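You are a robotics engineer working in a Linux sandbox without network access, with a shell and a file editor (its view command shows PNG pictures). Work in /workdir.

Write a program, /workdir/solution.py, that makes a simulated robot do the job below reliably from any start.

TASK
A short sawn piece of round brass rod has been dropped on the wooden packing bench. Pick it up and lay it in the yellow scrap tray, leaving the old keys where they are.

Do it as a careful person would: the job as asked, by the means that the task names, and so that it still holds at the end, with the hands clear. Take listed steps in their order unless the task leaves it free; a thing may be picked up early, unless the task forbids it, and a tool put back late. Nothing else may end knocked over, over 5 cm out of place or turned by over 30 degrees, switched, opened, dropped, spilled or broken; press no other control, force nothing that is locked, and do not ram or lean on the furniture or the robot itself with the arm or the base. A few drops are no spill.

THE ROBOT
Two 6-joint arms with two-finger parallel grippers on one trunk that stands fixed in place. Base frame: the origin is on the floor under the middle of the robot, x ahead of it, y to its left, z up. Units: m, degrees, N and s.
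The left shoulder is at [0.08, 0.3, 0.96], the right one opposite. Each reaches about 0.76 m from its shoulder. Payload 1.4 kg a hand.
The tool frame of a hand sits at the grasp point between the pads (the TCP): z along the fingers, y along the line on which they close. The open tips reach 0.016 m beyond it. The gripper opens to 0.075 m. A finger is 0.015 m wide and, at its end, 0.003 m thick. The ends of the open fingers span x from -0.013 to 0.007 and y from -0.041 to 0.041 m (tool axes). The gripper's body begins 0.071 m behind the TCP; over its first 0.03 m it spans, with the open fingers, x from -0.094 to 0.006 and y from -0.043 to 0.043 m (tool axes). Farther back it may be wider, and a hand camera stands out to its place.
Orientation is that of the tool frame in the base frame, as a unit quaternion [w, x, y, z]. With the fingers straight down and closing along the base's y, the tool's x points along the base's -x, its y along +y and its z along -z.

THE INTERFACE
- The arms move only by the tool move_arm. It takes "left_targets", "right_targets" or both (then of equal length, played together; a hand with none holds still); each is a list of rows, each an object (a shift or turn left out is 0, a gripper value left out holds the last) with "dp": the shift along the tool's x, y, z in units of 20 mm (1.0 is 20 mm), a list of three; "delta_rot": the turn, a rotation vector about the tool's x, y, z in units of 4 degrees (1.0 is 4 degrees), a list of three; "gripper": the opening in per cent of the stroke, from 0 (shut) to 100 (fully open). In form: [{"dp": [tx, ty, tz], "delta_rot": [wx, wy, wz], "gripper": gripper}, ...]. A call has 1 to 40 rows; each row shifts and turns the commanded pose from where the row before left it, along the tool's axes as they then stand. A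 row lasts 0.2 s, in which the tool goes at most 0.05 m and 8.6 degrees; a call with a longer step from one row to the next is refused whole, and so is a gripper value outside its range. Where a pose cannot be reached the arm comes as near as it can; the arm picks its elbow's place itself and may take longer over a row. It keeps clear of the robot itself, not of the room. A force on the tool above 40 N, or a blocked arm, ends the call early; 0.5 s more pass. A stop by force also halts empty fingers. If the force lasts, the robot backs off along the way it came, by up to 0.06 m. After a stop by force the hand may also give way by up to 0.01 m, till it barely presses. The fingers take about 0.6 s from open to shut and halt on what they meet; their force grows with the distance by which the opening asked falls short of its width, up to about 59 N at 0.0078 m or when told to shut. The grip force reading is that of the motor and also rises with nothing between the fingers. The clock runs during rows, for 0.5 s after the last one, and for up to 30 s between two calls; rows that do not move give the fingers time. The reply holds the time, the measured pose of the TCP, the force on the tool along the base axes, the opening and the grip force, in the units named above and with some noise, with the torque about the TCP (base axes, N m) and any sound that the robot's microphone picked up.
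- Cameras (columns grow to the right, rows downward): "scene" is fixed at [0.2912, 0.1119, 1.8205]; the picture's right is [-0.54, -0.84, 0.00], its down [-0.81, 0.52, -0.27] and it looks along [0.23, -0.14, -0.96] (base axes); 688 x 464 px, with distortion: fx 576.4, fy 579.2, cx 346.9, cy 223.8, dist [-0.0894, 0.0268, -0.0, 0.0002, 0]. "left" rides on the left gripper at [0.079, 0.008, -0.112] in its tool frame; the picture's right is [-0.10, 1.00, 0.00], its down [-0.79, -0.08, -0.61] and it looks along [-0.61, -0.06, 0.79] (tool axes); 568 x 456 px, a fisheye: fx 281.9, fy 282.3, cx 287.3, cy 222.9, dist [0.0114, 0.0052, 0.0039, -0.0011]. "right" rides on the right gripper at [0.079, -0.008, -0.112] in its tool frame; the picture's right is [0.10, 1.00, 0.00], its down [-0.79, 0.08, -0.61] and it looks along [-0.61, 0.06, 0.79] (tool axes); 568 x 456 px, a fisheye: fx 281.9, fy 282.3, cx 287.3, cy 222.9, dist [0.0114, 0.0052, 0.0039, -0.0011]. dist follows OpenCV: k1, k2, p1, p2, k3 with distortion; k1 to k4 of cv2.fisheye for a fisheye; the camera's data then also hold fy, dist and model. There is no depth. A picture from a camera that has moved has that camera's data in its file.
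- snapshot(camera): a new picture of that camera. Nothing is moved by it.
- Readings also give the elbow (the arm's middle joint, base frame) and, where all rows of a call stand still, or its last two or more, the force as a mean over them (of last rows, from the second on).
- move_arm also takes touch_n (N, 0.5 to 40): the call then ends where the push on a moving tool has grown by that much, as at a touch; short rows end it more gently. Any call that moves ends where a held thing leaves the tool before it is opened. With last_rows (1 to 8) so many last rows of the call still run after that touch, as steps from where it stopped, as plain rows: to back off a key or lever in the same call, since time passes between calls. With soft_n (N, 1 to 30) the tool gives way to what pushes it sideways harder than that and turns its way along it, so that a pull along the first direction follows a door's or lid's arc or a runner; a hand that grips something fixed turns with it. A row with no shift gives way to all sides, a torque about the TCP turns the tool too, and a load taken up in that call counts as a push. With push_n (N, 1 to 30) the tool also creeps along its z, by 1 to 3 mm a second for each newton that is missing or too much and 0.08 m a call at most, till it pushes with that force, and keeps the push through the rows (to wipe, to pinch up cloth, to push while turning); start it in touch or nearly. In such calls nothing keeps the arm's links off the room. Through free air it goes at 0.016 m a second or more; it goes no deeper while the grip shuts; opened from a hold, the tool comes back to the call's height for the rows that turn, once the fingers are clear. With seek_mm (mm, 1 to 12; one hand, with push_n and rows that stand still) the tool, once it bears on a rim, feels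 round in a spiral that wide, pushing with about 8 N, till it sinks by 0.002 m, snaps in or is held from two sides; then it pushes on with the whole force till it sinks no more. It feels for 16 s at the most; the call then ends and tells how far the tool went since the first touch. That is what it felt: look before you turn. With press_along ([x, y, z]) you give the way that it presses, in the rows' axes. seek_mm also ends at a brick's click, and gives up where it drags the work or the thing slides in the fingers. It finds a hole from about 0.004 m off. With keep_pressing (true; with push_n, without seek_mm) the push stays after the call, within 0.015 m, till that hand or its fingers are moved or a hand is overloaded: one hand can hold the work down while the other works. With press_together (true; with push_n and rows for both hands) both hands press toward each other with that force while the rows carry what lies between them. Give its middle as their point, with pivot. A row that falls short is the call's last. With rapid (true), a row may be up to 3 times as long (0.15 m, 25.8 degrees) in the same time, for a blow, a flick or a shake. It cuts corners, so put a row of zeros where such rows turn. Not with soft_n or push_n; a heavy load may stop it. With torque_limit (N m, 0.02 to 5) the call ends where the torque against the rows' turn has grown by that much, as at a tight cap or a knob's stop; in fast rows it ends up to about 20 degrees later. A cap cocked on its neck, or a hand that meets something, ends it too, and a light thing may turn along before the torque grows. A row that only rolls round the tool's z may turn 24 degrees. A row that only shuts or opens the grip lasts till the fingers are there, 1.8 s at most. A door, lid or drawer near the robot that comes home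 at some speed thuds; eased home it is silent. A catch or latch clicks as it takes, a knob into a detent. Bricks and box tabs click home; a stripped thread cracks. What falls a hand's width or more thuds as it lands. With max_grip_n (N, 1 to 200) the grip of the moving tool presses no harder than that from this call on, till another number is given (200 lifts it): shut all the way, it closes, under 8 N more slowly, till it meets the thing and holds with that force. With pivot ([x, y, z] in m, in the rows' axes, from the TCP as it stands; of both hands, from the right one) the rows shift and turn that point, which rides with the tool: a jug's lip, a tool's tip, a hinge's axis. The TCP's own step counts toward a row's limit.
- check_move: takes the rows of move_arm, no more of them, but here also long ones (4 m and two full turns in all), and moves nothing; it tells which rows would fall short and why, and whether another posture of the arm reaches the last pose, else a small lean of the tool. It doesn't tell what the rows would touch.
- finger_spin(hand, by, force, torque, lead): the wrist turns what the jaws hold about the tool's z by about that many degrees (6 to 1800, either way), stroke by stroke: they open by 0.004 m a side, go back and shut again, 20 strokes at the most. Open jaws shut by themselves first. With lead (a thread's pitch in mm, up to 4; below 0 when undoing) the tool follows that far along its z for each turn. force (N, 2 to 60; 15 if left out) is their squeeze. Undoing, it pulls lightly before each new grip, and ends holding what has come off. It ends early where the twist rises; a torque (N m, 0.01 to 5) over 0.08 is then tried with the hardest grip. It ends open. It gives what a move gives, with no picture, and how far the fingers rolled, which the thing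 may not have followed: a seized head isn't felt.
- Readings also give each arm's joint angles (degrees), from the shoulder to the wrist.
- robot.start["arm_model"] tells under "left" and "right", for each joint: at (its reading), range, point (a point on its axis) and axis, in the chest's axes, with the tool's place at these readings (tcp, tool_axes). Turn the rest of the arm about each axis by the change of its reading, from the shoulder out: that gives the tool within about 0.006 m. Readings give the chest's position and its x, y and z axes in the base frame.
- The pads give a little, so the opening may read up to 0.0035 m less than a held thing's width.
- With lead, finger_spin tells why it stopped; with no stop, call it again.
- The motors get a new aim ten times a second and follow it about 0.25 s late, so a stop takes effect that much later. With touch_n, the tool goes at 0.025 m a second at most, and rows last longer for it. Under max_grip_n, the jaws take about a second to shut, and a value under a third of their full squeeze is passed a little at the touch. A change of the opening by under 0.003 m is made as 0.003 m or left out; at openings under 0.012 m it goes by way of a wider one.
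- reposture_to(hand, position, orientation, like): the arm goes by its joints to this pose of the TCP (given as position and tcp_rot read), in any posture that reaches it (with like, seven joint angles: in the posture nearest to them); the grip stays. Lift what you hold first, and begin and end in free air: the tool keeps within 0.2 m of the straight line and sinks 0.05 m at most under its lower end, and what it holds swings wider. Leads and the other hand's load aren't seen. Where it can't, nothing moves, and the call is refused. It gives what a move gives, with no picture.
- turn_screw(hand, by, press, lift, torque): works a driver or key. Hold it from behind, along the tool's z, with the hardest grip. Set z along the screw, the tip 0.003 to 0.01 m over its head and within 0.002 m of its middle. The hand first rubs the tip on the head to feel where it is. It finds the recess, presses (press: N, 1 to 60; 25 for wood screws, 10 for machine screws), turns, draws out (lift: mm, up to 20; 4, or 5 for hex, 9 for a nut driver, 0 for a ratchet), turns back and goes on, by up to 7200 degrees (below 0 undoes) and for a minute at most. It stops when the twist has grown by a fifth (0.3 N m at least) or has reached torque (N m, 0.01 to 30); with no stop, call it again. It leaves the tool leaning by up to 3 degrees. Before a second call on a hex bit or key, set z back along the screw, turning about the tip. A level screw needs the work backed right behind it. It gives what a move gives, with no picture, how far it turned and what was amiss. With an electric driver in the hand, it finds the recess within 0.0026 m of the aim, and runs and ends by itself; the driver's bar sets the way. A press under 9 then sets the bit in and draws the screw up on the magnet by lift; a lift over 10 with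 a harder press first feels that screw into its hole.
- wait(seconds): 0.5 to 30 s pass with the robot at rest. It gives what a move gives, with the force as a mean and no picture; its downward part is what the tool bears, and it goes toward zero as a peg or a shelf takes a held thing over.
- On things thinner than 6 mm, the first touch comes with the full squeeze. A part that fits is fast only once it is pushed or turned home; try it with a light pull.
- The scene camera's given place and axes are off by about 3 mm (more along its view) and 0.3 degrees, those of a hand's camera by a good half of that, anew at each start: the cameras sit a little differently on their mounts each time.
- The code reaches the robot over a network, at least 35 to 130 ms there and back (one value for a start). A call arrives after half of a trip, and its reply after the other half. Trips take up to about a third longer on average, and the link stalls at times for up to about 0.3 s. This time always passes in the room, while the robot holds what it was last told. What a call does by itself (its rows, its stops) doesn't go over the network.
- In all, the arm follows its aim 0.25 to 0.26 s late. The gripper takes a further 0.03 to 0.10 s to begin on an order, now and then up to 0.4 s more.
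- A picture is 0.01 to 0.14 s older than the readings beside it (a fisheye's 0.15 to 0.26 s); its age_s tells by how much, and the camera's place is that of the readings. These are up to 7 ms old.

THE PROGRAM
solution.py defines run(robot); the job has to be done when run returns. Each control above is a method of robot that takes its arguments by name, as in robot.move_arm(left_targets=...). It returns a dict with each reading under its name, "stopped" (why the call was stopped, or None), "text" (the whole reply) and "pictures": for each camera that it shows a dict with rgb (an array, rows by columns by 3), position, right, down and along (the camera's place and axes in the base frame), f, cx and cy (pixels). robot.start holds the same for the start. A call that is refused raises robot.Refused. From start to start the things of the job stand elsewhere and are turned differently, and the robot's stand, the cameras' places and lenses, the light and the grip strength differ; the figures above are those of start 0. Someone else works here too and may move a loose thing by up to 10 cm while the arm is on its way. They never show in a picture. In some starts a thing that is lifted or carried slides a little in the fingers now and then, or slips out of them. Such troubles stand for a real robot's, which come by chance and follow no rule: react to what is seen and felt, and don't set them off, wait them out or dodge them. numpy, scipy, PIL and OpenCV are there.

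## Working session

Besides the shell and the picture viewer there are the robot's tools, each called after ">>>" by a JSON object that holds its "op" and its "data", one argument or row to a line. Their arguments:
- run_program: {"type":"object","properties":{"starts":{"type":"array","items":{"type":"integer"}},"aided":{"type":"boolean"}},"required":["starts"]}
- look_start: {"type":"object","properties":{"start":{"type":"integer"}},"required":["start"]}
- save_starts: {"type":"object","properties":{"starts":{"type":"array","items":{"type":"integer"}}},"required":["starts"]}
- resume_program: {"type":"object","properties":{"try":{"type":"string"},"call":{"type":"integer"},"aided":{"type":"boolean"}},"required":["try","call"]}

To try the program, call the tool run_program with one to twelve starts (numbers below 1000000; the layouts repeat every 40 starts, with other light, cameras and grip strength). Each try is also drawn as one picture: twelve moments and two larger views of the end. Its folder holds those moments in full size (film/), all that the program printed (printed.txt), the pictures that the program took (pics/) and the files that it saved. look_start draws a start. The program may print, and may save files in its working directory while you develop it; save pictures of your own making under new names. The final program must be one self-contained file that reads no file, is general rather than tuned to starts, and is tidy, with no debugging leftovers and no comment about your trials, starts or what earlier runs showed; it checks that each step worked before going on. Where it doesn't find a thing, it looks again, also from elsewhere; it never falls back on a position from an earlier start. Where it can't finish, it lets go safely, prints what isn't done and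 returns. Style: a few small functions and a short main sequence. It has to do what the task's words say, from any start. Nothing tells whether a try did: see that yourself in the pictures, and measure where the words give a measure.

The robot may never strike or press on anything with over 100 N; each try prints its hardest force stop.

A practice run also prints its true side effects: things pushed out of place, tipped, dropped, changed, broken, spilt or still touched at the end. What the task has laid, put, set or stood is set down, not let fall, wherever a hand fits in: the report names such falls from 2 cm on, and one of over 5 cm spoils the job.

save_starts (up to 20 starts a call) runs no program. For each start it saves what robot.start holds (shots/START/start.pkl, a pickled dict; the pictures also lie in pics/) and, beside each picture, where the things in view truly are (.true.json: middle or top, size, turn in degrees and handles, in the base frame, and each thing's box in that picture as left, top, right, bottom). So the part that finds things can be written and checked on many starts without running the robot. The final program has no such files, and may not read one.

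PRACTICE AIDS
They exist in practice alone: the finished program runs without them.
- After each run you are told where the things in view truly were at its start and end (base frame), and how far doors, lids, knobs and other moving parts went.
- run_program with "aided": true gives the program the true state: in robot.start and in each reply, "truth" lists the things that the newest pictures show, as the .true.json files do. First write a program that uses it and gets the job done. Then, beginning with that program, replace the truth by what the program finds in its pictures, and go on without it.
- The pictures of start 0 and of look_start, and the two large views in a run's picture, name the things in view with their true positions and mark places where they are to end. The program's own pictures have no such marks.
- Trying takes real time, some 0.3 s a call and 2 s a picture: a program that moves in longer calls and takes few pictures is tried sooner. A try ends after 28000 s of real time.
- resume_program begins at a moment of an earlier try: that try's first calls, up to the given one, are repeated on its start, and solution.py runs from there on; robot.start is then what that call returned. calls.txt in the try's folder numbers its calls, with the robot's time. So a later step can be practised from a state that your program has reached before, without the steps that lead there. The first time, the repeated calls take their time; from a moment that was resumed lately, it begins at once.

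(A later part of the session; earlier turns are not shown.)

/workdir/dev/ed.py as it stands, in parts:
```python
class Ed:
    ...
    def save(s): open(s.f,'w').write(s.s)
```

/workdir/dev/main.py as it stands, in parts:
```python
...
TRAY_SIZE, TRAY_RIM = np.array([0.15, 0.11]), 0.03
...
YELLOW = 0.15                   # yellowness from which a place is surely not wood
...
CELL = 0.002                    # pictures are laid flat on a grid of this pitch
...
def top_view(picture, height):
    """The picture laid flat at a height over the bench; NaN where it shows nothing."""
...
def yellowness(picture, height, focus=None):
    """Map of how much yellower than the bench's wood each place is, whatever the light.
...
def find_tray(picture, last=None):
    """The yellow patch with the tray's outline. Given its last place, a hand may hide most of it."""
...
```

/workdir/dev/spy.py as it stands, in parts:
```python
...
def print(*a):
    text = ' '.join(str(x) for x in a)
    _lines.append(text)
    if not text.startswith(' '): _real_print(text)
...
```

>>> {"op": "run_program", "data": {
  "starts": [2048,2049,2050,2051,2052,2053,2054,2055],
  "aided": false
}}

```text
start 2048: the program ran to its end; ended at 139 s after 80 calls; force stops 0; side effects: none; picture: runs/034_start2048/film.png
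truly, at the start (base frame, m): plug follower middle [0.625, 0.103, 0.886], turned -170.0 degrees; brass scrap tray top [0.591, -0.023, 0.883], turned -97.0 degrees; polishing cloth middle [0.6, 0.501, 0.881], its own corners [[0.448, 0.577, 0.881], [0.449, 0.573, 0.883], [0.749, 0.573, 0.883], [0.749, 0.574, 0.881]], 52% lying open; shop rag middle [0.652, -0.501, 0.881], its own corners [[0.5, -0.385, 0.881], [0.533, -0.643, 0.881], [0.794, -0.613, 0.881], [0.762, -0.356, 0.883]], 100% lying open; brass scrap tray middle [0.591, -0.023, 0.895], turned -97.0 degrees; old key middle [0.77, -0.299, 0.881], turned -76.0 degrees; old key middle [0.82, -0.279, 0.881], turned -65.0 degrees; old key middle [0.818, 0.281, 0.881], turned -100.0 degrees
truly, at the end (base frame, m): plug follower middle [0.621, 0.052, 0.886], turned 171.0 degrees; brass scrap tray top [0.591, -0.028, 0.883], turned -97.0 degrees; polishing cloth middle [0.6, 0.501, 0.881], its own corners [[0.448, 0.577, 0.881], [0.449, 0.573, 0.883], [0.749, 0.573, 0.883], [0.749, 0.574, 0.881]], 52% lying open; brass scrap tray middle [0.591, -0.028, 0.895], turned -97.0 degrees; shop rag middle [0.652, -0.501, 0.881], its own corners [[0.5, -0.385, 0.881], [0.533, -0.643, 0.881], [0.794, -0.613, 0.881], [0.762, -0.356, 0.883]], 100% lying open
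Setback: a move of the left arm ended early (stopped in row 10 (left hand): the held thing left the tool; the commanded pose is now the measured one).
Setback: a move of the left arm ended early (stopped in row 11 (left hand): the held thing left the tool; the commanded pose is now the measured one).
Setback: the rod is no longer where it was.
Setback: the left hand missed the rod or caught something else with it.
Giving up: the rod is nowhere to be seen.
Not done: the rod has not been seen lying in the yellow tray.

start 2049: the program ran to its end; ended at 96 s after 49 calls; force stops 0; side effects: none; picture: runs/034_start2049/film.png
truly, at the start (base frame, m): plug follower middle [0.67, 0.088, 0.886], turned 70.0 degrees; brass scrap tray top [0.543, -0.031, 0.883], turned -134.0 degrees; shop rag middle [0.652, -0.451, 0.881], its own corners [[0.5, -0.335, 0.881], [0.533, -0.593, 0.881], [0.794, -0.563, 0.881], [0.762, -0.306, 0.883]], 100% lying open; brass scrap tray middle [0.543, -0.031, 0.895], turned -134.0 degrees; polishing cloth middle [0.6, 0.551, 0.881], its own corners [[0.448, 0.627, 0.881], [0.449, 0.623, 0.883], [0.749, 0.623, 0.883], [0.749, 0.624, 0.881]], 52% lying open; old key middle [0.77, 0.29, 0.881], turned -100.0 degrees; old key middle [0.77, -0.249, 0.881], turned -76.0 degrees; old key middle [0.82, 0.31, 0.881], turned -108.0 degrees; old key middle [0.82, -0.229, 0.881], turned -65.0 degrees
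truly, at the end (base frame, m): plug follower middle [0.564, -0.04, 0.889], turned 52.0 degrees; brass scrap tray top [0.541, -0.03, 0.883], turned -134.0 degrees; brass scrap tray middle [0.541, -0.03, 0.895], turned -134.0 degrees; shop rag middle [0.652, -0.451, 0.881], its own corners [[0.5, -0.335, 0.881], [0.533, -0.593, 0.881], [0.794, -0.563, 0.881], [0.762, -0.306, 0.883]], 100% lying open; polishing cloth middle [0.6, 0.551, 0.881], its own corners [[0.448, 0.627, 0.881], [0.449, 0.623, 0.883], [0.749, 0.623, 0.883], [0.749, 0.624, 0.881]], 52% lying open
Done: the rod lies in the yellow tray.

start 2050: the program ran to its end; ended at 84 s after 49 calls; force stops 0; side effects: none; picture: runs/034_start2050/film.png
truly, at the start (base frame, m): plug follower middle [0.586, 0.167, 0.886], turned -170.0 degrees; brass scrap tray top [0.554, -0.116, 0.883], turned -144.0 degrees; brass scrap tray middle [0.554, -0.116, 0.895], turned -144.0 degrees; polishing cloth middle [0.6, 0.501, 0.881], its own corners [[0.448, 0.577, 0.881], [0.449, 0.573, 0.883], [0.749, 0.573, 0.883], [0.749, 0.574, 0.881]], 52% lying open; shop rag middle [0.652, -0.501, 0.881], its own corners [[0.5, -0.385, 0.881], [0.533, -0.643, 0.881], [0.794, -0.613, 0.881], [0.762, -0.356, 0.883]], 100% lying open; old key middle [0.77, -0.299, 0.881], turned -76.0 degrees; old key middle [0.77, 0.366, 0.881], turned -100.0 degrees; old key middle [0.82, -0.279, 0.881], turned -65.0 degrees; old key middle [0.82, 0.386, 0.881], turned -108.0 degrees
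truly, at the end (base frame, m): plug follower middle [0.562, -0.129, 0.889], turned -146.0 degrees; brass scrap tray top [0.554, -0.116, 0.883], turned -144.0 degrees; brass scrap tray middle [0.554, -0.116, 0.895], turned -144.0 degrees; polishing cloth middle [0.6, 0.501, 0.881], its own corners [[0.448, 0.577, 0.881], [0.449, 0.573, 0.883], [0.749, 0.573, 0.883], [0.749, 0.574, 0.881]], 52% lying open; shop rag middle [0.652, -0.501, 0.881], its own corners [[0.5, -0.385, 0.881], [0.533, -0.643, 0.881], [0.794, -0.613, 0.881], [0.762, -0.356, 0.883]], 100% lying open
Done: the rod lies in the yellow tray.

start 2051: the program ran to its end; ended at 48 s after 28 calls; force stops 0; side effects: none; picture: runs/034_start2051/film.png
truly, at the start (base frame, m): plug follower middle [0.518, 0.107, 0.886], turned 148.0 degrees; brass scrap tray top [0.574, -0.144, 0.883], turned 152.0 degrees; brass scrap tray middle [0.574, -0.144, 0.895], turned 152.0 degrees; shop rag middle [0.652, -0.451, 0.881], its own corners [[0.5, -0.335, 0.881], [0.533, -0.593, 0.881], [0.794, -0.563, 0.881], [0.762, -0.306, 0.883]], 100% lying open; old key middle [0.707, 0.331, 0.881], turned -100.0 degrees; polishing cloth middle [0.6, 0.551, 0.881], its own corners [[0.448, 0.627, 0.881], [0.449, 0.623, 0.883], [0.749, 0.623, 0.883], [0.749, 0.624, 0.881]], 52% lying open; old key middle [0.757, 0.351, 0.881], turned -108.0 degrees; old key middle [0.77, -0.249, 0.881], turned -76.0 degrees; old key middle [0.82, -0.229, 0.881], turned -65.0 degrees
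truly, at the end (base frame, m): plug follower middle [0.582, -0.151, 0.889], turned 154.0 degrees; brass scrap tray top [0.574, -0.144, 0.883], turned 152.0 degrees; brass scrap tray middle [0.574, -0.144, 0.895], turned 152.0 degrees; shop rag middle [0.652, -0.451, 0.881], its own corners [[0.5, -0.335, 0.881], [0.533, -0.593, 0.881], [0.794, -0.563, 0.881], [0.762, -0.306, 0.883]], 100% lying open; polishing cloth middle [0.6, 0.551, 0.881], its own corners [[0.448, 0.627, 0.881], [0.449, 0.623, 0.883], [0.749, 0.623, 0.883], [0.749, 0.624, 0.881]], 52% lying open; old key middle [0.707, 0.331, 0.881], turned -100.0 degrees
Done: the rod lies in the yellow tray.

start 2052: the program ran to its end; ended at 50 s after 27 calls; force stops 0; side effects: none; picture: runs/034_start2052/film.png
truly, at the start (base frame, m): plug follower middle [0.635, 0.178, 0.886], turned -20.0 degrees; brass scrap tray top [0.521, 0.054, 0.883], turned -104.0 degrees; brass scrap tray middle [0.521, 0.054, 0.895], turned -104.0 degrees; shop rag middle [0.652, -0.451, 0.881], its own corners [[0.5, -0.335, 0.881], [0.533, -0.593, 0.881], [0.794, -0.563, 0.881], [0.762, -0.306, 0.883]], 100% lying open; old key middle [0.717, 0.331, 0.881], turned -100.0 degrees; polishing cloth middle [0.6, 0.551, 0.881], its own corners [[0.448, 0.627, 0.881], [0.449, 0.623, 0.883], [0.749, 0.623, 0.883], [0.749, 0.624, 0.881]], 52% lying open; old key middle [0.767, 0.351, 0.881], turned -108.0 degrees; old key middle [0.77, -0.249, 0.881], turned -76.0 degrees; old key middle [0.82, -0.229, 0.881], turned -65.0 degrees
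truly, at the end (base frame, m): plug follower middle [0.538, 0.056, 0.889], turned -114.0 degrees; brass scrap tray top [0.517, 0.055, 0.883], turned -104.0 degrees; brass scrap tray middle [0.517, 0.055, 0.895], turned -104.0 degrees; shop rag middle [0.652, -0.451, 0.881], its own corners [[0.5, -0.335, 0.881], [0.533, -0.593, 0.881], [0.794, -0.563, 0.881], [0.762, -0.306, 0.883]], 100% lying open; polishing cloth middle [0.6, 0.551, 0.881], its own corners [[0.448, 0.627, 0.881], [0.449, 0.623, 0.883], [0.749, 0.623, 0.883], [0.749, 0.624, 0.881]], 52% lying open; old key middle [0.717, 0.331, 0.881], turned -100.0 degrees
Done: the rod lies in the yellow tray.

start 2053: the program ran to its end; ended at 77 s after 41 calls; force stops 0; side effects: none; picture: runs/034_start2053/film.png
truly, at the start (base frame, m): plug follower middle [0.743, 0.163, 0.886], turned -169.0 degrees; brass scrap tray top [0.646, -0.083, 0.883], turned -16.0 degrees; shop rag middle [0.702, -0.401, 0.881], its own corners [[0.55, -0.285, 0.881], [0.583, -0.543, 0.881], [0.844, -0.513, 0.881], [0.812, -0.256, 0.883]], 100% lying open; brass scrap tray middle [0.646, -0.083, 0.895], turned -16.0 degrees; polishing cloth middle [0.65, 0.601, 0.881], its own corners [[0.498, 0.677, 0.881], [0.499, 0.673, 0.883], [0.799, 0.673, 0.883], [0.799, 0.674, 0.881]], 52% lying open; old key middle [0.82, -0.199, 0.881], turned -76.0 degrees
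truly, at the end (base frame, m): plug follower middle [0.653, -0.088, 0.889], turned -167.0 degrees; brass scrap tray top [0.65, -0.084, 0.883], turned -16.0 degrees; brass scrap tray middle [0.65, -0.084, 0.895], turned -16.0 degrees; shop rag middle [0.702, -0.401, 0.881], its own corners [[0.55, -0.285, 0.881], [0.583, -0.543, 0.881], [0.844, -0.513, 0.881], [0.812, -0.256, 0.883]], 100% lying open
Done: the rod lies in the yellow tray.

start 2054: the program ran to its end; ended at 178 s after 86 calls; force stops 0; side effects: none; picture: runs/034_start2054/film.png
truly, at the start (base frame, m): plug follower middle [0.614, 0.21, 0.886], turned -151.0 degrees; brass scrap tray top [0.648, -0.063, 0.883], turned 87.0 degrees; shop rag middle [0.652, -0.401, 0.881], its own corners [[0.5, -0.285, 0.881], [0.533, -0.543, 0.881], [0.794, -0.513, 0.881], [0.762, -0.256, 0.883]], 100% lying open; brass scrap tray middle [0.648, -0.063, 0.895], turned 87.0 degrees; polishing cloth middle [0.6, 0.601, 0.881], its own corners [[0.448, 0.677, 0.881], [0.449, 0.673, 0.883], [0.749, 0.673, 0.883], [0.749, 0.674, 0.881]], 52% lying open; old key middle [0.77, -0.199, 0.881], turned -76.0 degrees; old key middle [0.82, -0.179, 0.881], turned -65.0 degrees
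truly, at the end (base frame, m): plug follower middle [0.668, -0.062, 0.889], turned -92.0 degrees; brass scrap tray top [0.647, -0.063, 0.883], turned 87.0 degrees; shop rag middle [0.652, -0.401, 0.881], its own corners [[0.5, -0.285, 0.881], [0.533, -0.543, 0.881], [0.794, -0.513, 0.881], [0.762, -0.256, 0.883]], 100% lying open; brass scrap tray middle [0.647, -0.063, 0.895], turned 87.0 degrees; polishing cloth middle [0.6, 0.601, 0.881], its own corners [[0.448, 0.677, 0.881], [0.449, 0.673, 0.883], [0.749, 0.673, 0.883], [0.749, 0.674, 0.881]], 52% lying open
Setback: the tray has moved.
Setback: the tray has moved.
Setback: the tray has moved.
Setback: the tray has moved.
Setback: the tray has moved.
Done: the rod lies in the yellow tray.

start 2055: the program ran to its end; ended at 71 s after 40 calls; force stops 0; side effects: none; picture: runs/034_start2055/film.png
truly, at the start (base frame, m): plug follower middle [0.645, 0.218, 0.886], turned 121.0 degrees; brass scrap tray top [0.653, -0.055, 0.883], turned -62.0 degrees; shop rag middle [0.652, -0.451, 0.881], its own corners [[0.5, -0.335, 0.881], [0.533, -0.593, 0.881], [0.794, -0.563, 0.881], [0.762, -0.306, 0.883]], 100% lying open; polishing cloth middle [0.6, 0.551, 0.881], its own corners [[0.448, 0.627, 0.881], [0.449, 0.623, 0.883], [0.749, 0.623, 0.883], [0.749, 0.624, 0.881]], 52% lying open; brass scrap tray middle [0.653, -0.055, 0.895], turned -62.0 degrees; old key middle [0.77, -0.249, 0.881], turned -76.0 degrees; old key middle [0.805, 0.331, 0.881], turned -100.0 degrees; old key middle [0.82, -0.229, 0.881], turned -65.0 degrees
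truly, at the end (base frame, m): plug follower middle [0.664, -0.039, 0.889], turned 105.0 degrees; brass scrap tray top [0.652, -0.056, 0.883], turned -62.0 degrees; shop rag middle [0.652, -0.451, 0.881], its own corners [[0.5, -0.335, 0.881], [0.533, -0.593, 0.881], [0.794, -0.563, 0.881], [0.762, -0.306, 0.883]], 100% lying open; polishing cloth middle [0.6, 0.551, 0.881], its own corners [[0.448, 0.627, 0.881], [0.449, 0.623, 0.883], [0.749, 0.623, 0.883], [0.749, 0.624, 0.881]], 52% lying open; brass scrap tray middle [0.652, -0.056, 0.895], turned -62.0 degrees
Setback: the left hand missed the rod or caught something else with it.
Done: the rod lies in the yellow tray.
```

>>> {"op": "run_program", "data": {
  "starts": [2056,2057,2058,2059,2060,2061,2062,2063],
  "aided": false
}}

```text
start 2056: the program ran to its end; ended at 118 s after 65 calls; force stops 0; side effects: none; picture: runs/035_start2056/film.png
truly, at the start (base frame, m): plug follower middle [0.49, 0.07, 0.886], turned -9.0 degrees; brass scrap tray top [0.569, -0.168, 0.883], turned 116.0 degrees; brass scrap tray middle [0.569, -0.168, 0.895], turned 116.0 degrees; polishing cloth middle [0.6, 0.501, 0.881], its own corners [[0.448, 0.577, 0.881], [0.449, 0.573, 0.883], [0.749, 0.573, 0.883], [0.749, 0.574, 0.881]], 52% lying open; shop rag middle [0.652, -0.501, 0.881], its own corners [[0.5, -0.385, 0.881], [0.533, -0.643, 0.881], [0.794, -0.613, 0.881], [0.762, -0.356, 0.883]], 100% lying open; old key middle [0.77, -0.299, 0.881], turned -76.0 degrees; old key middle [0.77, 0.334, 0.881], turned -100.0 degrees; old key middle [0.82, -0.279, 0.881], turned -65.0 degrees; old key middle [0.82, 0.354, 0.881], turned -108.0 degrees
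truly, at the end (base frame, m): plug follower middle [0.574, -0.161, 0.889], turned -72.0 degrees; brass scrap tray top [0.566, -0.169, 0.883], turned 116.0 degrees; brass scrap tray middle [0.566, -0.169, 0.895], turned 116.0 degrees; polishing cloth middle [0.6, 0.501, 0.881], its own corners [[0.448, 0.577, 0.881], [0.449, 0.573, 0.883], [0.749, 0.573, 0.883], [0.749, 0.574, 0.881]], 52% lying open; shop rag middle [0.652, -0.501, 0.881], its own corners [[0.5, -0.385, 0.881], [0.533, -0.643, 0.881], [0.794, -0.613, 0.881], [0.762, -0.356, 0.883]], 100% lying open
Setback: the right hand missed the rod or caught something else with it.
Done: the rod lies in the yellow tray.

start 2057: the program ran to its end; ended at 73 s after 42 calls; force stops 0; side effects: none; picture: runs/035_start2057/film.png
truly, at the start (base frame, m): plug follower middle [0.693, 0.179, 0.886], turned 101.0 degrees; brass scrap tray top [0.578, -0.006, 0.883], turned -38.0 degrees; shop rag middle [0.652, -0.451, 0.881], its own corners [[0.5, -0.335, 0.881], [0.533, -0.593, 0.881], [0.794, -0.563, 0.881], [0.762, -0.306, 0.883]], 100% lying open; polishing cloth middle [0.6, 0.551, 0.881], its own corners [[0.448, 0.627, 0.881], [0.449, 0.623, 0.883], [0.749, 0.623, 0.883], [0.749, 0.624, 0.881]], 52% lying open; old key middle [0.738, 0.331, 0.881], turned -100.0 degrees; brass scrap tray middle [0.578, -0.006, 0.895], turned -38.0 degrees; old key middle [0.77, -0.249, 0.881], turned -76.0 degrees; old key middle [0.788, 0.351, 0.881], turned -108.0 degrees; old key middle [0.82, -0.229, 0.881], turned -65.0 degrees
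truly, at the end (base frame, m): plug follower middle [0.58, -0.007, 0.889], turned 143.0 degrees; brass scrap tray top [0.58, -0.008, 0.883], turned -38.0 degrees; shop rag middle [0.652, -0.451, 0.881], its own corners [[0.5, -0.335, 0.881], [0.533, -0.593, 0.881], [0.794, -0.563, 0.881], [0.762, -0.306, 0.883]], 100% lying open; polishing cloth middle [0.6, 0.551, 0.881], its own corners [[0.448, 0.627, 0.881], [0.449, 0.623, 0.883], [0.749, 0.623, 0.883], [0.749, 0.624, 0.881]], 52% lying open; brass scrap tray middle [0.58, -0.008, 0.895], turned -38.0 degrees; old key middle [0.738, 0.331, 0.881], turned -100.0 degrees
Setback: the left hand missed the rod or caught something else with it.
Done: the rod lies in the yellow tray.

start 2058: the program ran to its end; ended at 114 s after 65 calls; force stops 0; side effects: none; picture: runs/035_start2058/film.png
truly, at the start (base frame, m): plug follower middle [0.654, 0.113, 0.886], turned -159.0 degrees; brass scrap tray top [0.651, -0.093, 0.883], turned 116.0 degrees; shop rag middle [0.652, -0.451, 0.881], its own corners [[0.5, -0.335, 0.881], [0.533, -0.593, 0.881], [0.794, -0.563, 0.881], [0.762, -0.306, 0.883]], 100% lying open; brass scrap tray middle [0.651, -0.093, 0.895], turned 116.0 degrees; polishing cloth middle [0.6, 0.551, 0.881], its own corners [[0.448, 0.627, 0.881], [0.449, 0.623, 0.883], [0.749, 0.623, 0.883], [0.749, 0.624, 0.881]], 52% lying open; old key middle [0.77, -0.249, 0.881], turned -76.0 degrees; old key middle [0.82, -0.229, 0.881], turned -65.0 degrees
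truly, at the end (base frame, m): plug follower middle [0.642, -0.074, 0.889], turned -152.0 degrees; brass scrap tray top [0.657, -0.093, 0.883], turned 117.0 degrees; shop rag middle [0.652, -0.451, 0.881], its own corners [[0.5, -0.335, 0.881], [0.533, -0.593, 0.881], [0.794, -0.563, 0.881], [0.762, -0.306, 0.883]], 100% lying open; polishing cloth middle [0.6, 0.551, 0.881], its own corners [[0.448, 0.627, 0.881], [0.449, 0.623, 0.883], [0.749, 0.623, 0.883], [0.749, 0.624, 0.881]], 52% lying open; brass scrap tray middle [0.657, -0.093, 0.895], turned 117.0 degrees
Setback: the left hand missed the rod or caught something else with it.
Done: the rod lies in the yellow tray.

start 2059: the program ran to its end; ended at 65 s after 34 calls; force stops 0; side effects: none; picture: runs/035_start2059/film.png
truly, at the start (base frame, m): plug follower middle [0.518, 0.089, 0.886], turned 92.0 degrees; brass scrap tray top [0.644, -0.008, 0.883], turned -145.0 degrees; shop rag middle [0.652, -0.451, 0.881], its own corners [[0.5, -0.335, 0.881], [0.533, -0.593, 0.881], [0.794, -0.563, 0.881], [0.762, -0.306, 0.883]], 100% lying open; old key middle [0.711, 0.331, 0.881], turned -100.0 degrees; polishing cloth middle [0.6, 0.551, 0.881], its own corners [[0.448, 0.627, 0.881], [0.449, 0.623, 0.883], [0.749, 0.623, 0.883], [0.749, 0.624, 0.881]], 52% lying open; old key middle [0.761, 0.351, 0.881], turned -108.0 degrees; old key middle [0.77, -0.249, 0.881], turned -76.0 degrees; brass scrap tray middle [0.644, -0.008, 0.895], turned -145.0 degrees; old key middle [0.82, -0.229, 0.881], turned -65.0 degrees
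truly, at the end (base frame, m): plug follower middle [0.654, -0.011, 0.889], turned 40.0 degrees; brass scrap tray top [0.647, -0.003, 0.883], turned -145.0 degrees; shop rag middle [0.652, -0.451, 0.881], its own corners [[0.5, -0.335, 0.881], [0.533, -0.593, 0.881], [0.794, -0.563, 0.881], [0.762, -0.306, 0.883]], 100% lying open; polishing cloth middle [0.6, 0.551, 0.881], its own corners [[0.448, 0.627, 0.881], [0.449, 0.623, 0.883], [0.749, 0.623, 0.883], [0.749, 0.624, 0.881]], 52% lying open; old key middle [0.711, 0.331, 0.881], turned -100.0 degrees; brass scrap tray middle [0.647, -0.003, 0.895], turned -145.0 degrees
Setback: the rod is no longer where it was.
Done: the rod lies in the yellow tray.

start 2060: the program ran to its end; ended at 51 s after 26 calls; force stops 0; side effects: none; picture: runs/035_start2060/film.png
truly, at the start (base frame, m): plug follower middle [0.486, 0.156, 0.886], turned -128.0 degrees; brass scrap tray top [0.521, 0.011, 0.883], turned -119.0 degrees; shop rag middle [0.652, -0.401, 0.881], its own corners [[0.5, -0.285, 0.881], [0.533, -0.543, 0.881], [0.794, -0.513, 0.881], [0.762, -0.256, 0.883]], 100% lying open; brass scrap tray middle [0.521, 0.011, 0.895], turned -119.0 degrees; polishing cloth middle [0.6, 0.601, 0.881], its own corners [[0.448, 0.677, 0.881], [0.449, 0.673, 0.883], [0.749, 0.673, 0.883], [0.749, 0.674, 0.881]], 52% lying open; old key middle [0.77, 0.338, 0.881], turned -100.0 degrees; old key middle [0.77, -0.199, 0.881], turned -76.0 degrees; old key middle [0.82, 0.358, 0.881], turned -108.0 degrees; old key middle [0.82, -0.179, 0.881], turned -65.0 degrees
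truly, at the end (base frame, m): plug follower middle [0.531, 0.019, 0.889], turned 59.0 degrees; brass scrap tray top [0.522, 0.011, 0.883], turned -119.0 degrees; shop rag middle [0.652, -0.401, 0.881], its own corners [[0.5, -0.285, 0.881], [0.533, -0.543, 0.881], [0.794, -0.513, 0.881], [0.762, -0.256, 0.883]], 100% lying open; brass scrap tray middle [0.522, 0.011, 0.895], turned -119.0 degrees; polishing cloth middle [0.6, 0.601, 0.881], its own corners [[0.448, 0.677, 0.881], [0.449, 0.673, 0.883], [0.749, 0.673, 0.883], [0.749, 0.674, 0.881]], 52% lying open
Done: the rod lies in the yellow tray.

start 2061: the program ran to its end; ended at 67 s after 35 calls; force stops 0; side effects: none; picture: runs/035_start2061/film.png
truly, at the start (base frame, m): plug follower middle [0.469, 0.593, 0.886], turned -97.0 degrees; brass scrap tray top [0.431, 0.337, 0.883], turned -75.0 degrees; polishing cloth middle [0.035, 0.814, 0.881], its own corners [[-0.127, 0.76, 0.881], [-0.123, 0.757, 0.883], [0.089, 0.97, 0.883], [0.089, 0.971, 0.881]], 52% lying open; brass scrap tray middle [0.431, 0.337, 0.895], turned -75.0 degrees; old key middle [0.357, 0.825, 0.881], turned -55.0 degrees; old key middle [0.379, 0.875, 0.881], turned -63.0 degrees
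truly, at the end (base frame, m): plug follower middle [0.43, 0.34, 0.889], turned 109.0 degrees; brass scrap tray top [0.435, 0.337, 0.883], turned -75.0 degrees; polishing cloth middle [0.035, 0.814, 0.881], its own corners [[-0.127, 0.76, 0.881], [-0.123, 0.757, 0.883], [0.089, 0.97, 0.883], [0.089, 0.971, 0.881]], 52% lying open; brass scrap tray middle [0.435, 0.337, 0.895], turned -75.0 degrees; old key middle [0.357, 0.825, 0.881], turned -55.0 degrees; old key middle [0.379, 0.875, 0.881], turned -63.0 degrees
Setback: the rod is no longer where it was.
Done: the rod lies in the yellow tray.

start 2062: the program ran to its end; ended at 50 s after 27 calls; force stops 0; side effects: none; picture: runs/035_start2062/film.png
truly, at the start (base frame, m): plug follower middle [0.494, 0.076, 0.886], turned -69.0 degrees; brass scrap tray top [0.567, -0.063, 0.883], turned 78.0 degrees; brass scrap tray middle [0.567, -0.063, 0.895], turned 78.0 degrees; shop rag middle [0.652, -0.451, 0.881], its own corners [[0.5, -0.335, 0.881], [0.533, -0.593, 0.881], [0.794, -0.563, 0.881], [0.762, -0.306, 0.883]], 100% lying open; polishing cloth middle [0.6, 0.551, 0.881], its own corners [[0.448, 0.627, 0.881], [0.449, 0.623, 0.883], [0.749, 0.623, 0.883], [0.749, 0.624, 0.881]], 52% lying open; old key middle [0.77, -0.249, 0.881], turned -76.0 degrees; old key middle [0.77, 0.252, 0.881], turned -100.0 degrees; old key middle [0.82, 0.272, 0.881], turned -108.0 degrees; old key middle [0.82, -0.229, 0.881], turned -65.0 degrees
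truly, at the end (base frame, m): plug follower middle [0.575, -0.063, 0.889], turned -114.0 degrees; brass scrap tray top [0.568, -0.063, 0.883], turned 78.0 degrees; brass scrap tray middle [0.568, -0.063, 0.895], turned 78.0 degrees; shop rag middle [0.652, -0.451, 0.881], its own corners [[0.5, -0.335, 0.881], [0.533, -0.593, 0.881], [0.794, -0.563, 0.881], [0.762, -0.306, 0.883]], 100% lying open; polishing cloth middle [0.6, 0.551, 0.881], its own corners [[0.448, 0.627, 0.881], [0.449, 0.623, 0.883], [0.749, 0.623, 0.883], [0.749, 0.624, 0.881]], 52% lying open
Done: the rod lies in the yellow tray.

start 2063: the program ran to its end; ended at 50 s after 28 calls; force stops 0; side effects: none; picture: runs/035_start2063/film.png
truly, at the start (base frame, m): plug follower middle [0.645, 0.305, 0.886], turned -81.0 degrees; brass scrap tray top [0.569, 0.014, 0.883], turned -120.0 degrees; shop rag middle [0.652, -0.401, 0.881], its own corners [[0.5, -0.285, 0.881], [0.533, -0.543, 0.881], [0.794, -0.513, 0.881], [0.762, -0.256, 0.883]], 100% lying open; brass scrap tray middle [0.569, 0.014, 0.895], turned -120.0 degrees; polishing cloth middle [0.6, 0.601, 0.881], its own corners [[0.448, 0.677, 0.881], [0.449, 0.673, 0.883], [0.749, 0.673, 0.883], [0.749, 0.674, 0.881]], 52% lying open; old key middle [0.77, -0.199, 0.881], turned -76.0 degrees; old key middle [0.822, 0.381, 0.881], turned -100.0 degrees; old key middle [0.82, -0.179, 0.881], turned -65.0 degrees
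truly, at the end (base frame, m): plug follower middle [0.587, -0.007, 0.889], turned 64.0 degrees; brass scrap tray top [0.569, 0.014, 0.883], turned -120.0 degrees; shop rag middle [0.652, -0.401, 0.881], its own corners [[0.5, -0.285, 0.881], [0.533, -0.543, 0.881], [0.794, -0.513, 0.881], [0.762, -0.256, 0.883]], 100% lying open; brass scrap tray middle [0.569, 0.014, 0.895], turned -120.0 degrees; polishing cloth middle [0.6, 0.601, 0.881], its own corners [[0.448, 0.677, 0.881], [0.449, 0.673, 0.883], [0.749, 0.673, 0.883], [0.749, 0.674, 0.881]], 52% lying open
Done: the rod lies in the yellow tray.
```

```bash
cd /workdir && cmp solution.py dev/final_v2.py && ls runs/034_start2048 runs/034_start2048/pics && cut -c1-220 runs/034_start2048/calls.txt | head -90
```

```text
runs/034_start2048:
calls.txt
film
film.png
pics
printed.txt
solution.py

runs/034_start2048/pics:
000_left.json
000_left.png
000_right.json
000_right.png
000_scene.json
000_scene.png
006_scene.json
006_scene.png
010_left.json
010_left.png
011_scene.json
011_scene.png
022_scene.json
022_scene.png
026_left.json
026_left.png
027_scene.json
027_scene.png
038_scene.json
038_scene.png
042_left.json
042_left.png
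043_scene.json
043_scene.png
047_scene.json
047_scene.png
051_left.json
051_left.png
052_scene.json
052_scene.png
065_scene.json
065_scene.png
069_scene.json
069_scene.png
070_left.json
070_left.png
073_scene.json
073_scene.png
074_left.json
074_left.png
077_scene.json
077_scene.png
078_left.json
078_left.png
084_scene.json
084_scene.png
085_right.json
085_right.png
088_scene.json
088_scene.png
089_right.json
089_right.png
092_scene.json
092_scene.png
093_right.json
093_right.png
1 1.4 s move_arm
2 3.0 s move_arm
3 4.4 s move_arm
4 6.0 s move_arm
5 6.1 s snapshot
6 10.6 s move_arm
7 14.6 s move_arm
8 14.7 s snapshot
9 14.9 s snapshot
10 17.9 s move_arm
11 19.1 s move_arm
12 20.7 s move_arm
13 21.7 s move_arm
14 24.2 s move_arm
15 27.3 s move_arm
16 28.2 s move_arm
17 32.0 s move_arm
18 32.1 s snapshot
19 36.2 s move_arm
20 40.2 s move_arm
21 40.3 s snapshot
22 40.5 s snapshot
23 43.3 s move_arm
24 44.5 s move_arm
25 45.7 s move_arm
26 47.1 s move_arm
27 49.9 s move_arm
28 52.8 s move_arm
29 53.6 s move_arm
30 57.2 s move_arm
31 57.3 s snapshot
32 61.2 s move_arm
33 65.2 s move_arm
34 65.3 s snapshot
35 65.5 s snapshot
36 68.2 s move_arm
37 72.0 s move_arm
38 72.1 s snapshot
39 75.7 s move_arm
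40 79.7 s move_arm
41 79.8 s snapshot
42 80.0 s snapshot
43 82.6 s move_arm
44 83.8 s move_arm
45 85.0 s move_arm
46 86.3 s move_arm
47 89.3 s move_arm
48 90.1 s move_arm
49 91.4 s move_arm
50 92.8 s move_arm
51 96.7 s move_arm
52 96.8 s snapshot
53 99.2 s move_arm
54 102.6 s move_arm
55 102.7 s snapshot
56 103.1 s snapshot
57 104.6 s move_arm
58 108.0 s move_arm
59 108.1 s snapshot
60 108.6 s snapshot
61 110.0 s move_arm
62 113.4 s move_arm
63 113.5 s snapshot
64 114.0 s snapshot
65 115.4 s move_arm
66 118.4 s move_arm
67 119.2 s move_arm
68 122.7 s move_arm
69 122.8 s snapshot
70 123.2 s snapshot
71 124.6 s move_arm
72 128.0 s move_arm
73 128.1 s snapshot
74 128.6 s snapshot
75 130.0 s move_arm
76 133.6 s move_arm
77 133.7 s snapshot
78 134.1 s snapshot
79 135.5 s move_arm
80 138.5 s move_arm
```

View /workdir/runs/034_start2048/film.png

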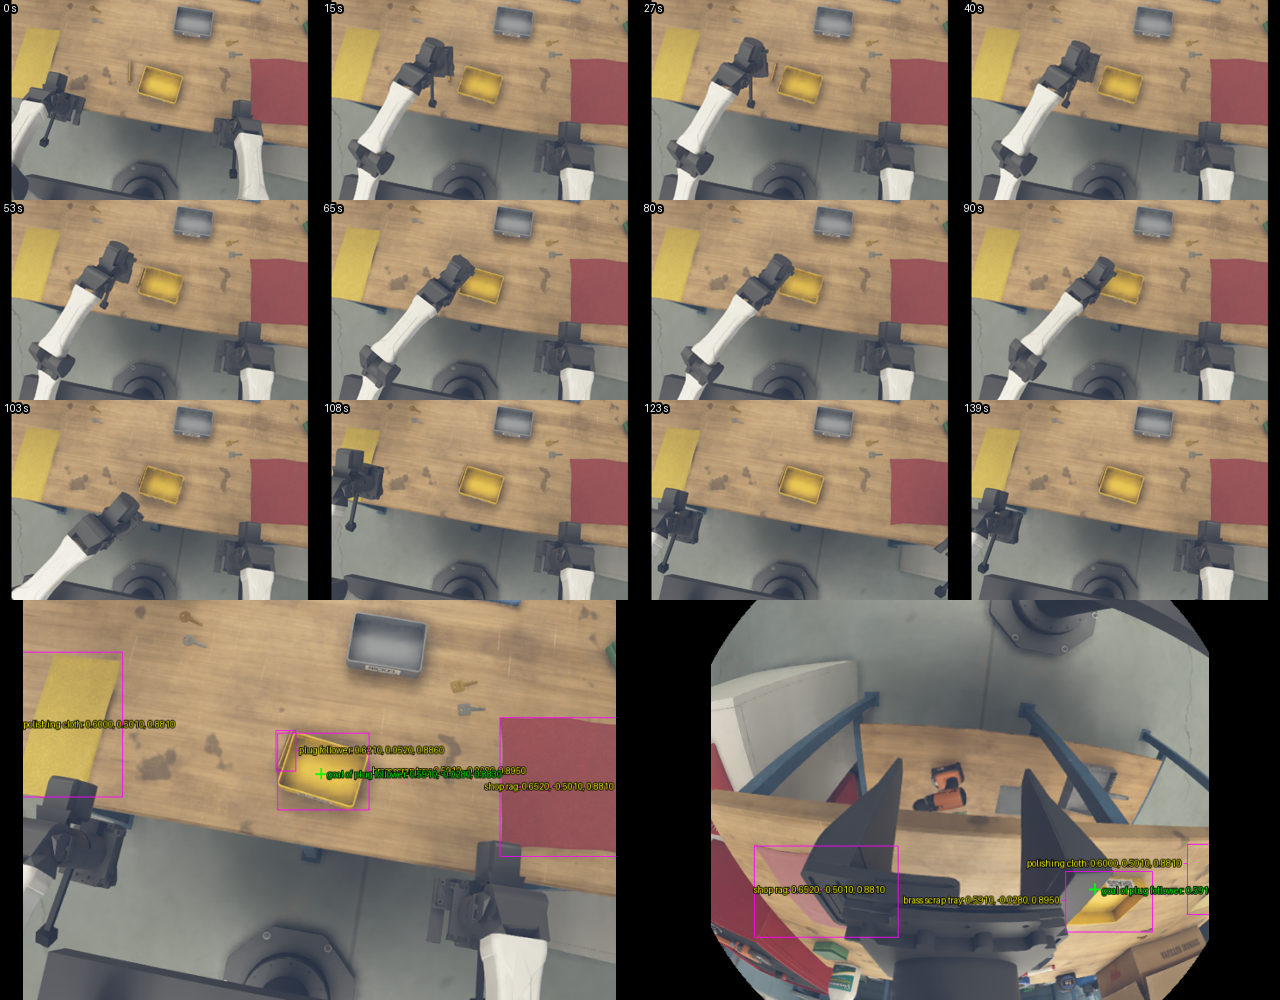

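View /workdir/runs/034_start2054/film.png

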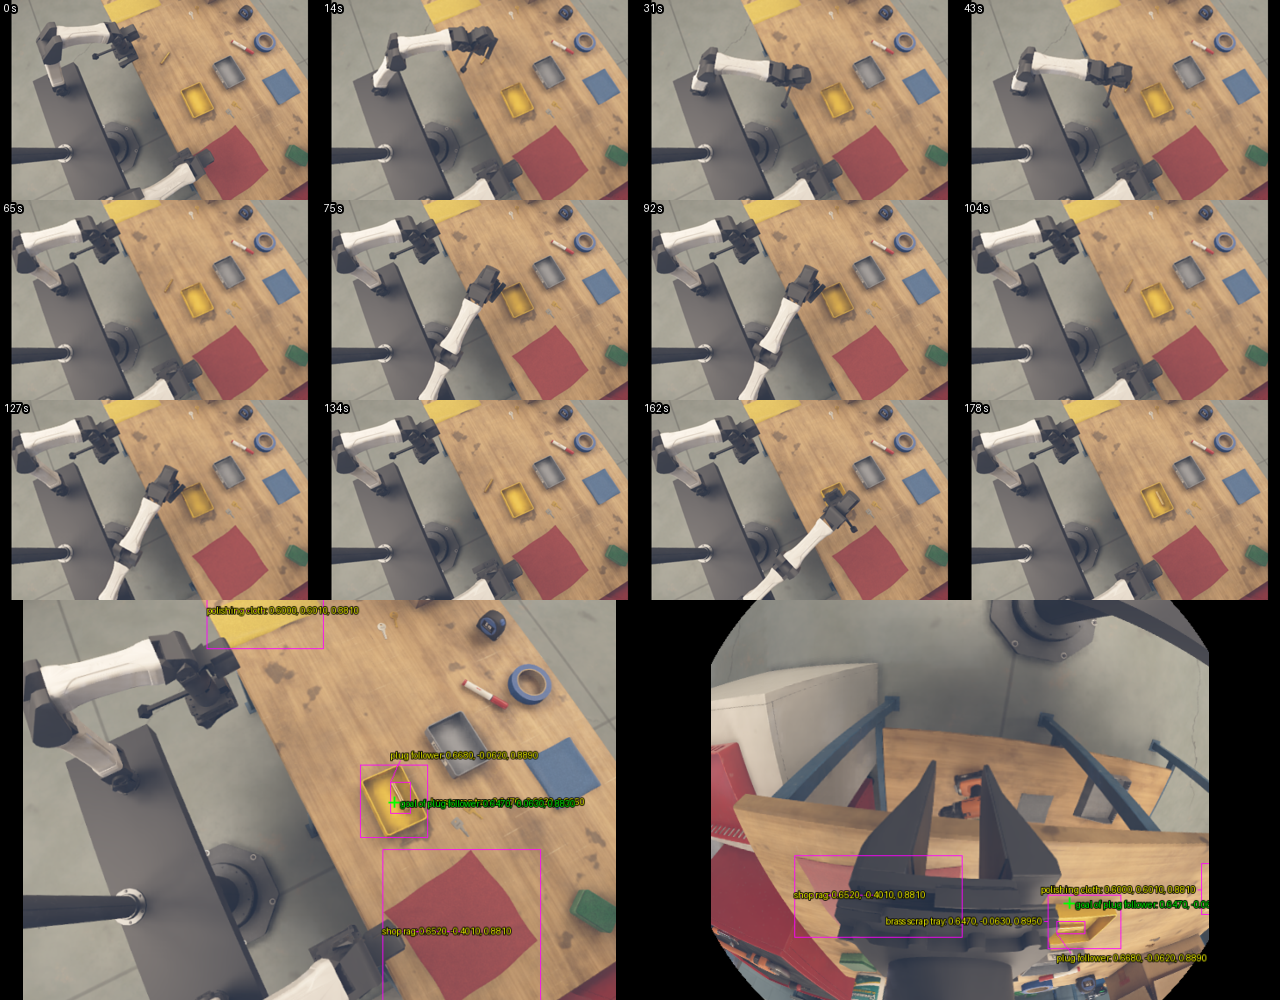

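```bash
cd /workdir && cat dev/t22.py | head -50; cat runs/034_start2054/pics/011_scene.json; ls runs/034_start2054/pics | grep png | tr '\n' ' '; ls dev
```

```text
import pickle,sys,glob
from main import *
for d in sorted(glob.glob('runs/021_*')):
    L=pickle.load(open(d+'/log.pkl','rb')); O=L[0][2]['pictures']['scene']; tray=find_tray(O)
    R=[t for t in L[0][2]['truth'] if t['name']=='plug follower'][0]
    out=[]
    for who,cam,r,last in L[:13]:
        p=r['pictures'][cam]; a=find_rod(p,tray,O)
        out.append(cam[0]+(' err%.0f s%.3f'%(1e3*length(a.xy-R['centre'][:2]),a.score) if a else ' -'))
    print(d,out)
{"position": [0.3867, -0.1806, 1.8292], "right": [0.8919, -0.4523, 0.0], "down": [-0.4376, -0.8629, -0.2529], "along": [0.1144, 0.2255, -0.9675], "f": 455.0, "cx": 346.9, "cy": 223.8, "fy": 457.3, "dist": [-0.0894, 0.0268, -0.0, 0.0002, 0], "model": "radial", "age_s": 0.111}000_left.png 000_right.png 000_scene.png 006_scene.png 010_left.png 011_scene.png 025_scene.png 037_scene.png 041_right.png 042_scene.png 046_scene.png 050_right.png 051_scene.png 055_scene.png 059_right.png 060_scene.png 064_scene.png 068_right.png 069_scene.png 073_scene.png 077_right.png 078_scene.png 082_scene.png 086_right.png 087_scene.png 097_scene.png 106_scene.png base.py
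cam.py
e5.py
e6.py
e7.py
e8.py
e9.py
ed.py
exp.py
exp2.py
final.py
final_v1.py
final_v2.py
ik.py
intray.pkl
kin.py
main.py
main_v10.py
main_v11.py
main_v12.py
main_v13.py
main_v14.py
mc.py
mc2.py
mc_old.py
reg.py
see.py
spy.py
t1.py
t10.py
t11.py
t12.py
t13.py
t14.py
t15.py
t16.py
t17.py
t18.py
t19.py
t2.py
t20.py
t21.py
t22.py
t23.py
t24.py
t25.py
t26.py
t27.py
t28.py
t3.py
t4.py
t5.py
t6.py
t7.py
t8.py
t9.py
tab.py
v1.py
v2.py
v3.py
v4.py
v5.py
v6.py
```

```bash
cd /workdir && cat > dev/pics.py <<'E'
import json,glob,numpy as np
from PIL import Image
def load(path):
    p=json.load(open(path.replace('.png','.json')))
    for k in ('position','right','down','along'): p[k]=np.array(p[k])
    p['rgb']=np.array(Image.open(path).convert('RGB')); return p
E
cat > dev/t30.py <<'E'
from main import *
from pics import load
import glob
np.set_printoptions(precision=4,suppress=True)
d='runs/034_start2054/pics/'
last=None
ims=[]
for f in sorted(glob.glob(d+'*scene.png'))[1:]:
    p=load(f); t=find_tray(p); s=find_tray.score
    t2=find_tray(p,last) if last else None
    print(f[-13:],t,round(s,2),t2,round(find_tray.score,2))
    if f[-13:-10] in('006','037'): last=t
    if f[-13:-10] in('037','042'):
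        y=yellowness(p,TRAY_RIM/2); i,j=int((0.648-0.1)/CELL),int((-0.063+0.9)/CELL)
        c=np.nan_to_num(y[i-70:i+70,j-70:j+70]); v=np.nan_to_num(top_view(p,0.015))[i-70:i+70,j-70:j+70]
        g=np.dstack([np.clip(c*400+100,0,255)]*3); m=np.dstack([(c>YELLOW)*255,(abs(c)<0.07)*128,(abs(c)<0.07)*128])
        ims.append(np.hstack([v,g,m]))
from PIL import Image
Image.fromarray(np.uint8(np.vstack(ims))).resize((1260,840),Image.NEAREST).save('dev/o.png')
E
OMP_NUM_THREADS=1 python3 dev/t30.py
```

```text
006_scene.png Thing(xy=array([ 0.646, -0.056]), heading=87, score=0) 0.94 None 0.94
011_scene.png Thing(xy=array([ 0.646, -0.056]), heading=87, score=0) 0.94 Thing(xy=array([ 0.646, -0.056]), heading=87, score=0) 0.94
025_scene.png Thing(xy=array([ 0.646, -0.056]), heading=87, score=0) 0.89 Thing(xy=array([ 0.646, -0.056]), heading=87, score=0) 0.89
037_scene.png Thing(xy=array([ 0.646, -0.056]), heading=87, score=0) 0.94 Thing(xy=array([ 0.646, -0.056]), heading=87, score=0) 0.94
042_scene.png None 0.72 Thing(xy=array([ 0.646, -0.076]), heading=87, score=0) 0.66
046_scene.png Thing(xy=array([ 0.646, -0.056]), heading=87, score=0) 0.95 Thing(xy=array([ 0.646, -0.056]), heading=87, score=0) 0.95
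051_scene.png None 0.72 Thing(xy=array([ 0.646, -0.076]), heading=87, score=0) 0.66
055_scene.png Thing(xy=array([ 0.646, -0.056]), heading=87, score=0) 0.95 Thing(xy=array([ 0.646, -0.056]), heading=87, score=0) 0.95
060_scene.png None 0.72 Thing(xy=array([ 0.646, -0.076]), heading=87, score=0) 0.65
064_scene.png Thing(xy=array([ 0.646, -0.056]), heading=87, score=0) 0.95 Thing(xy=array([ 0.646, -0.056]), heading=87, score=0) 0.95
069_scene.png None 0.72 Thing(xy=array([ 0.646, -0.074]), heading=87, score=0) 0.65
073_scene.png Thing(xy=array([ 0.646, -0.056]), heading=87, score=0) 0.95 Thing(xy=array([ 0.646, -0.056]), heading=87, score=0) 0.95
078_scene.png None 0.72 Thing(xy=array([ 0.646, -0.076]), heading=87, score=0) 0.66
082_scene.png Thing(xy=array([ 0.646, -0.056]), heading=87, score=0) 0.94 Thing(xy=array([ 0.646, -0.056]), heading=87, score=0) 0.94
087_scene.png None 0.72 Thing(xy=array([ 0.646, -0.056]), heading=87, score=0) 0.66
097_scene.png None 0.72 Thing(xy=array([ 0.646, -0.056]), heading=87, score=0) 0.09
106_scene.png Thing(xy=array([ 0.646, -0.056]), heading=87, score=0) 0.89 Thing(xy=array([ 0.646, -0.056]), heading=87, score=0) 0.89
```

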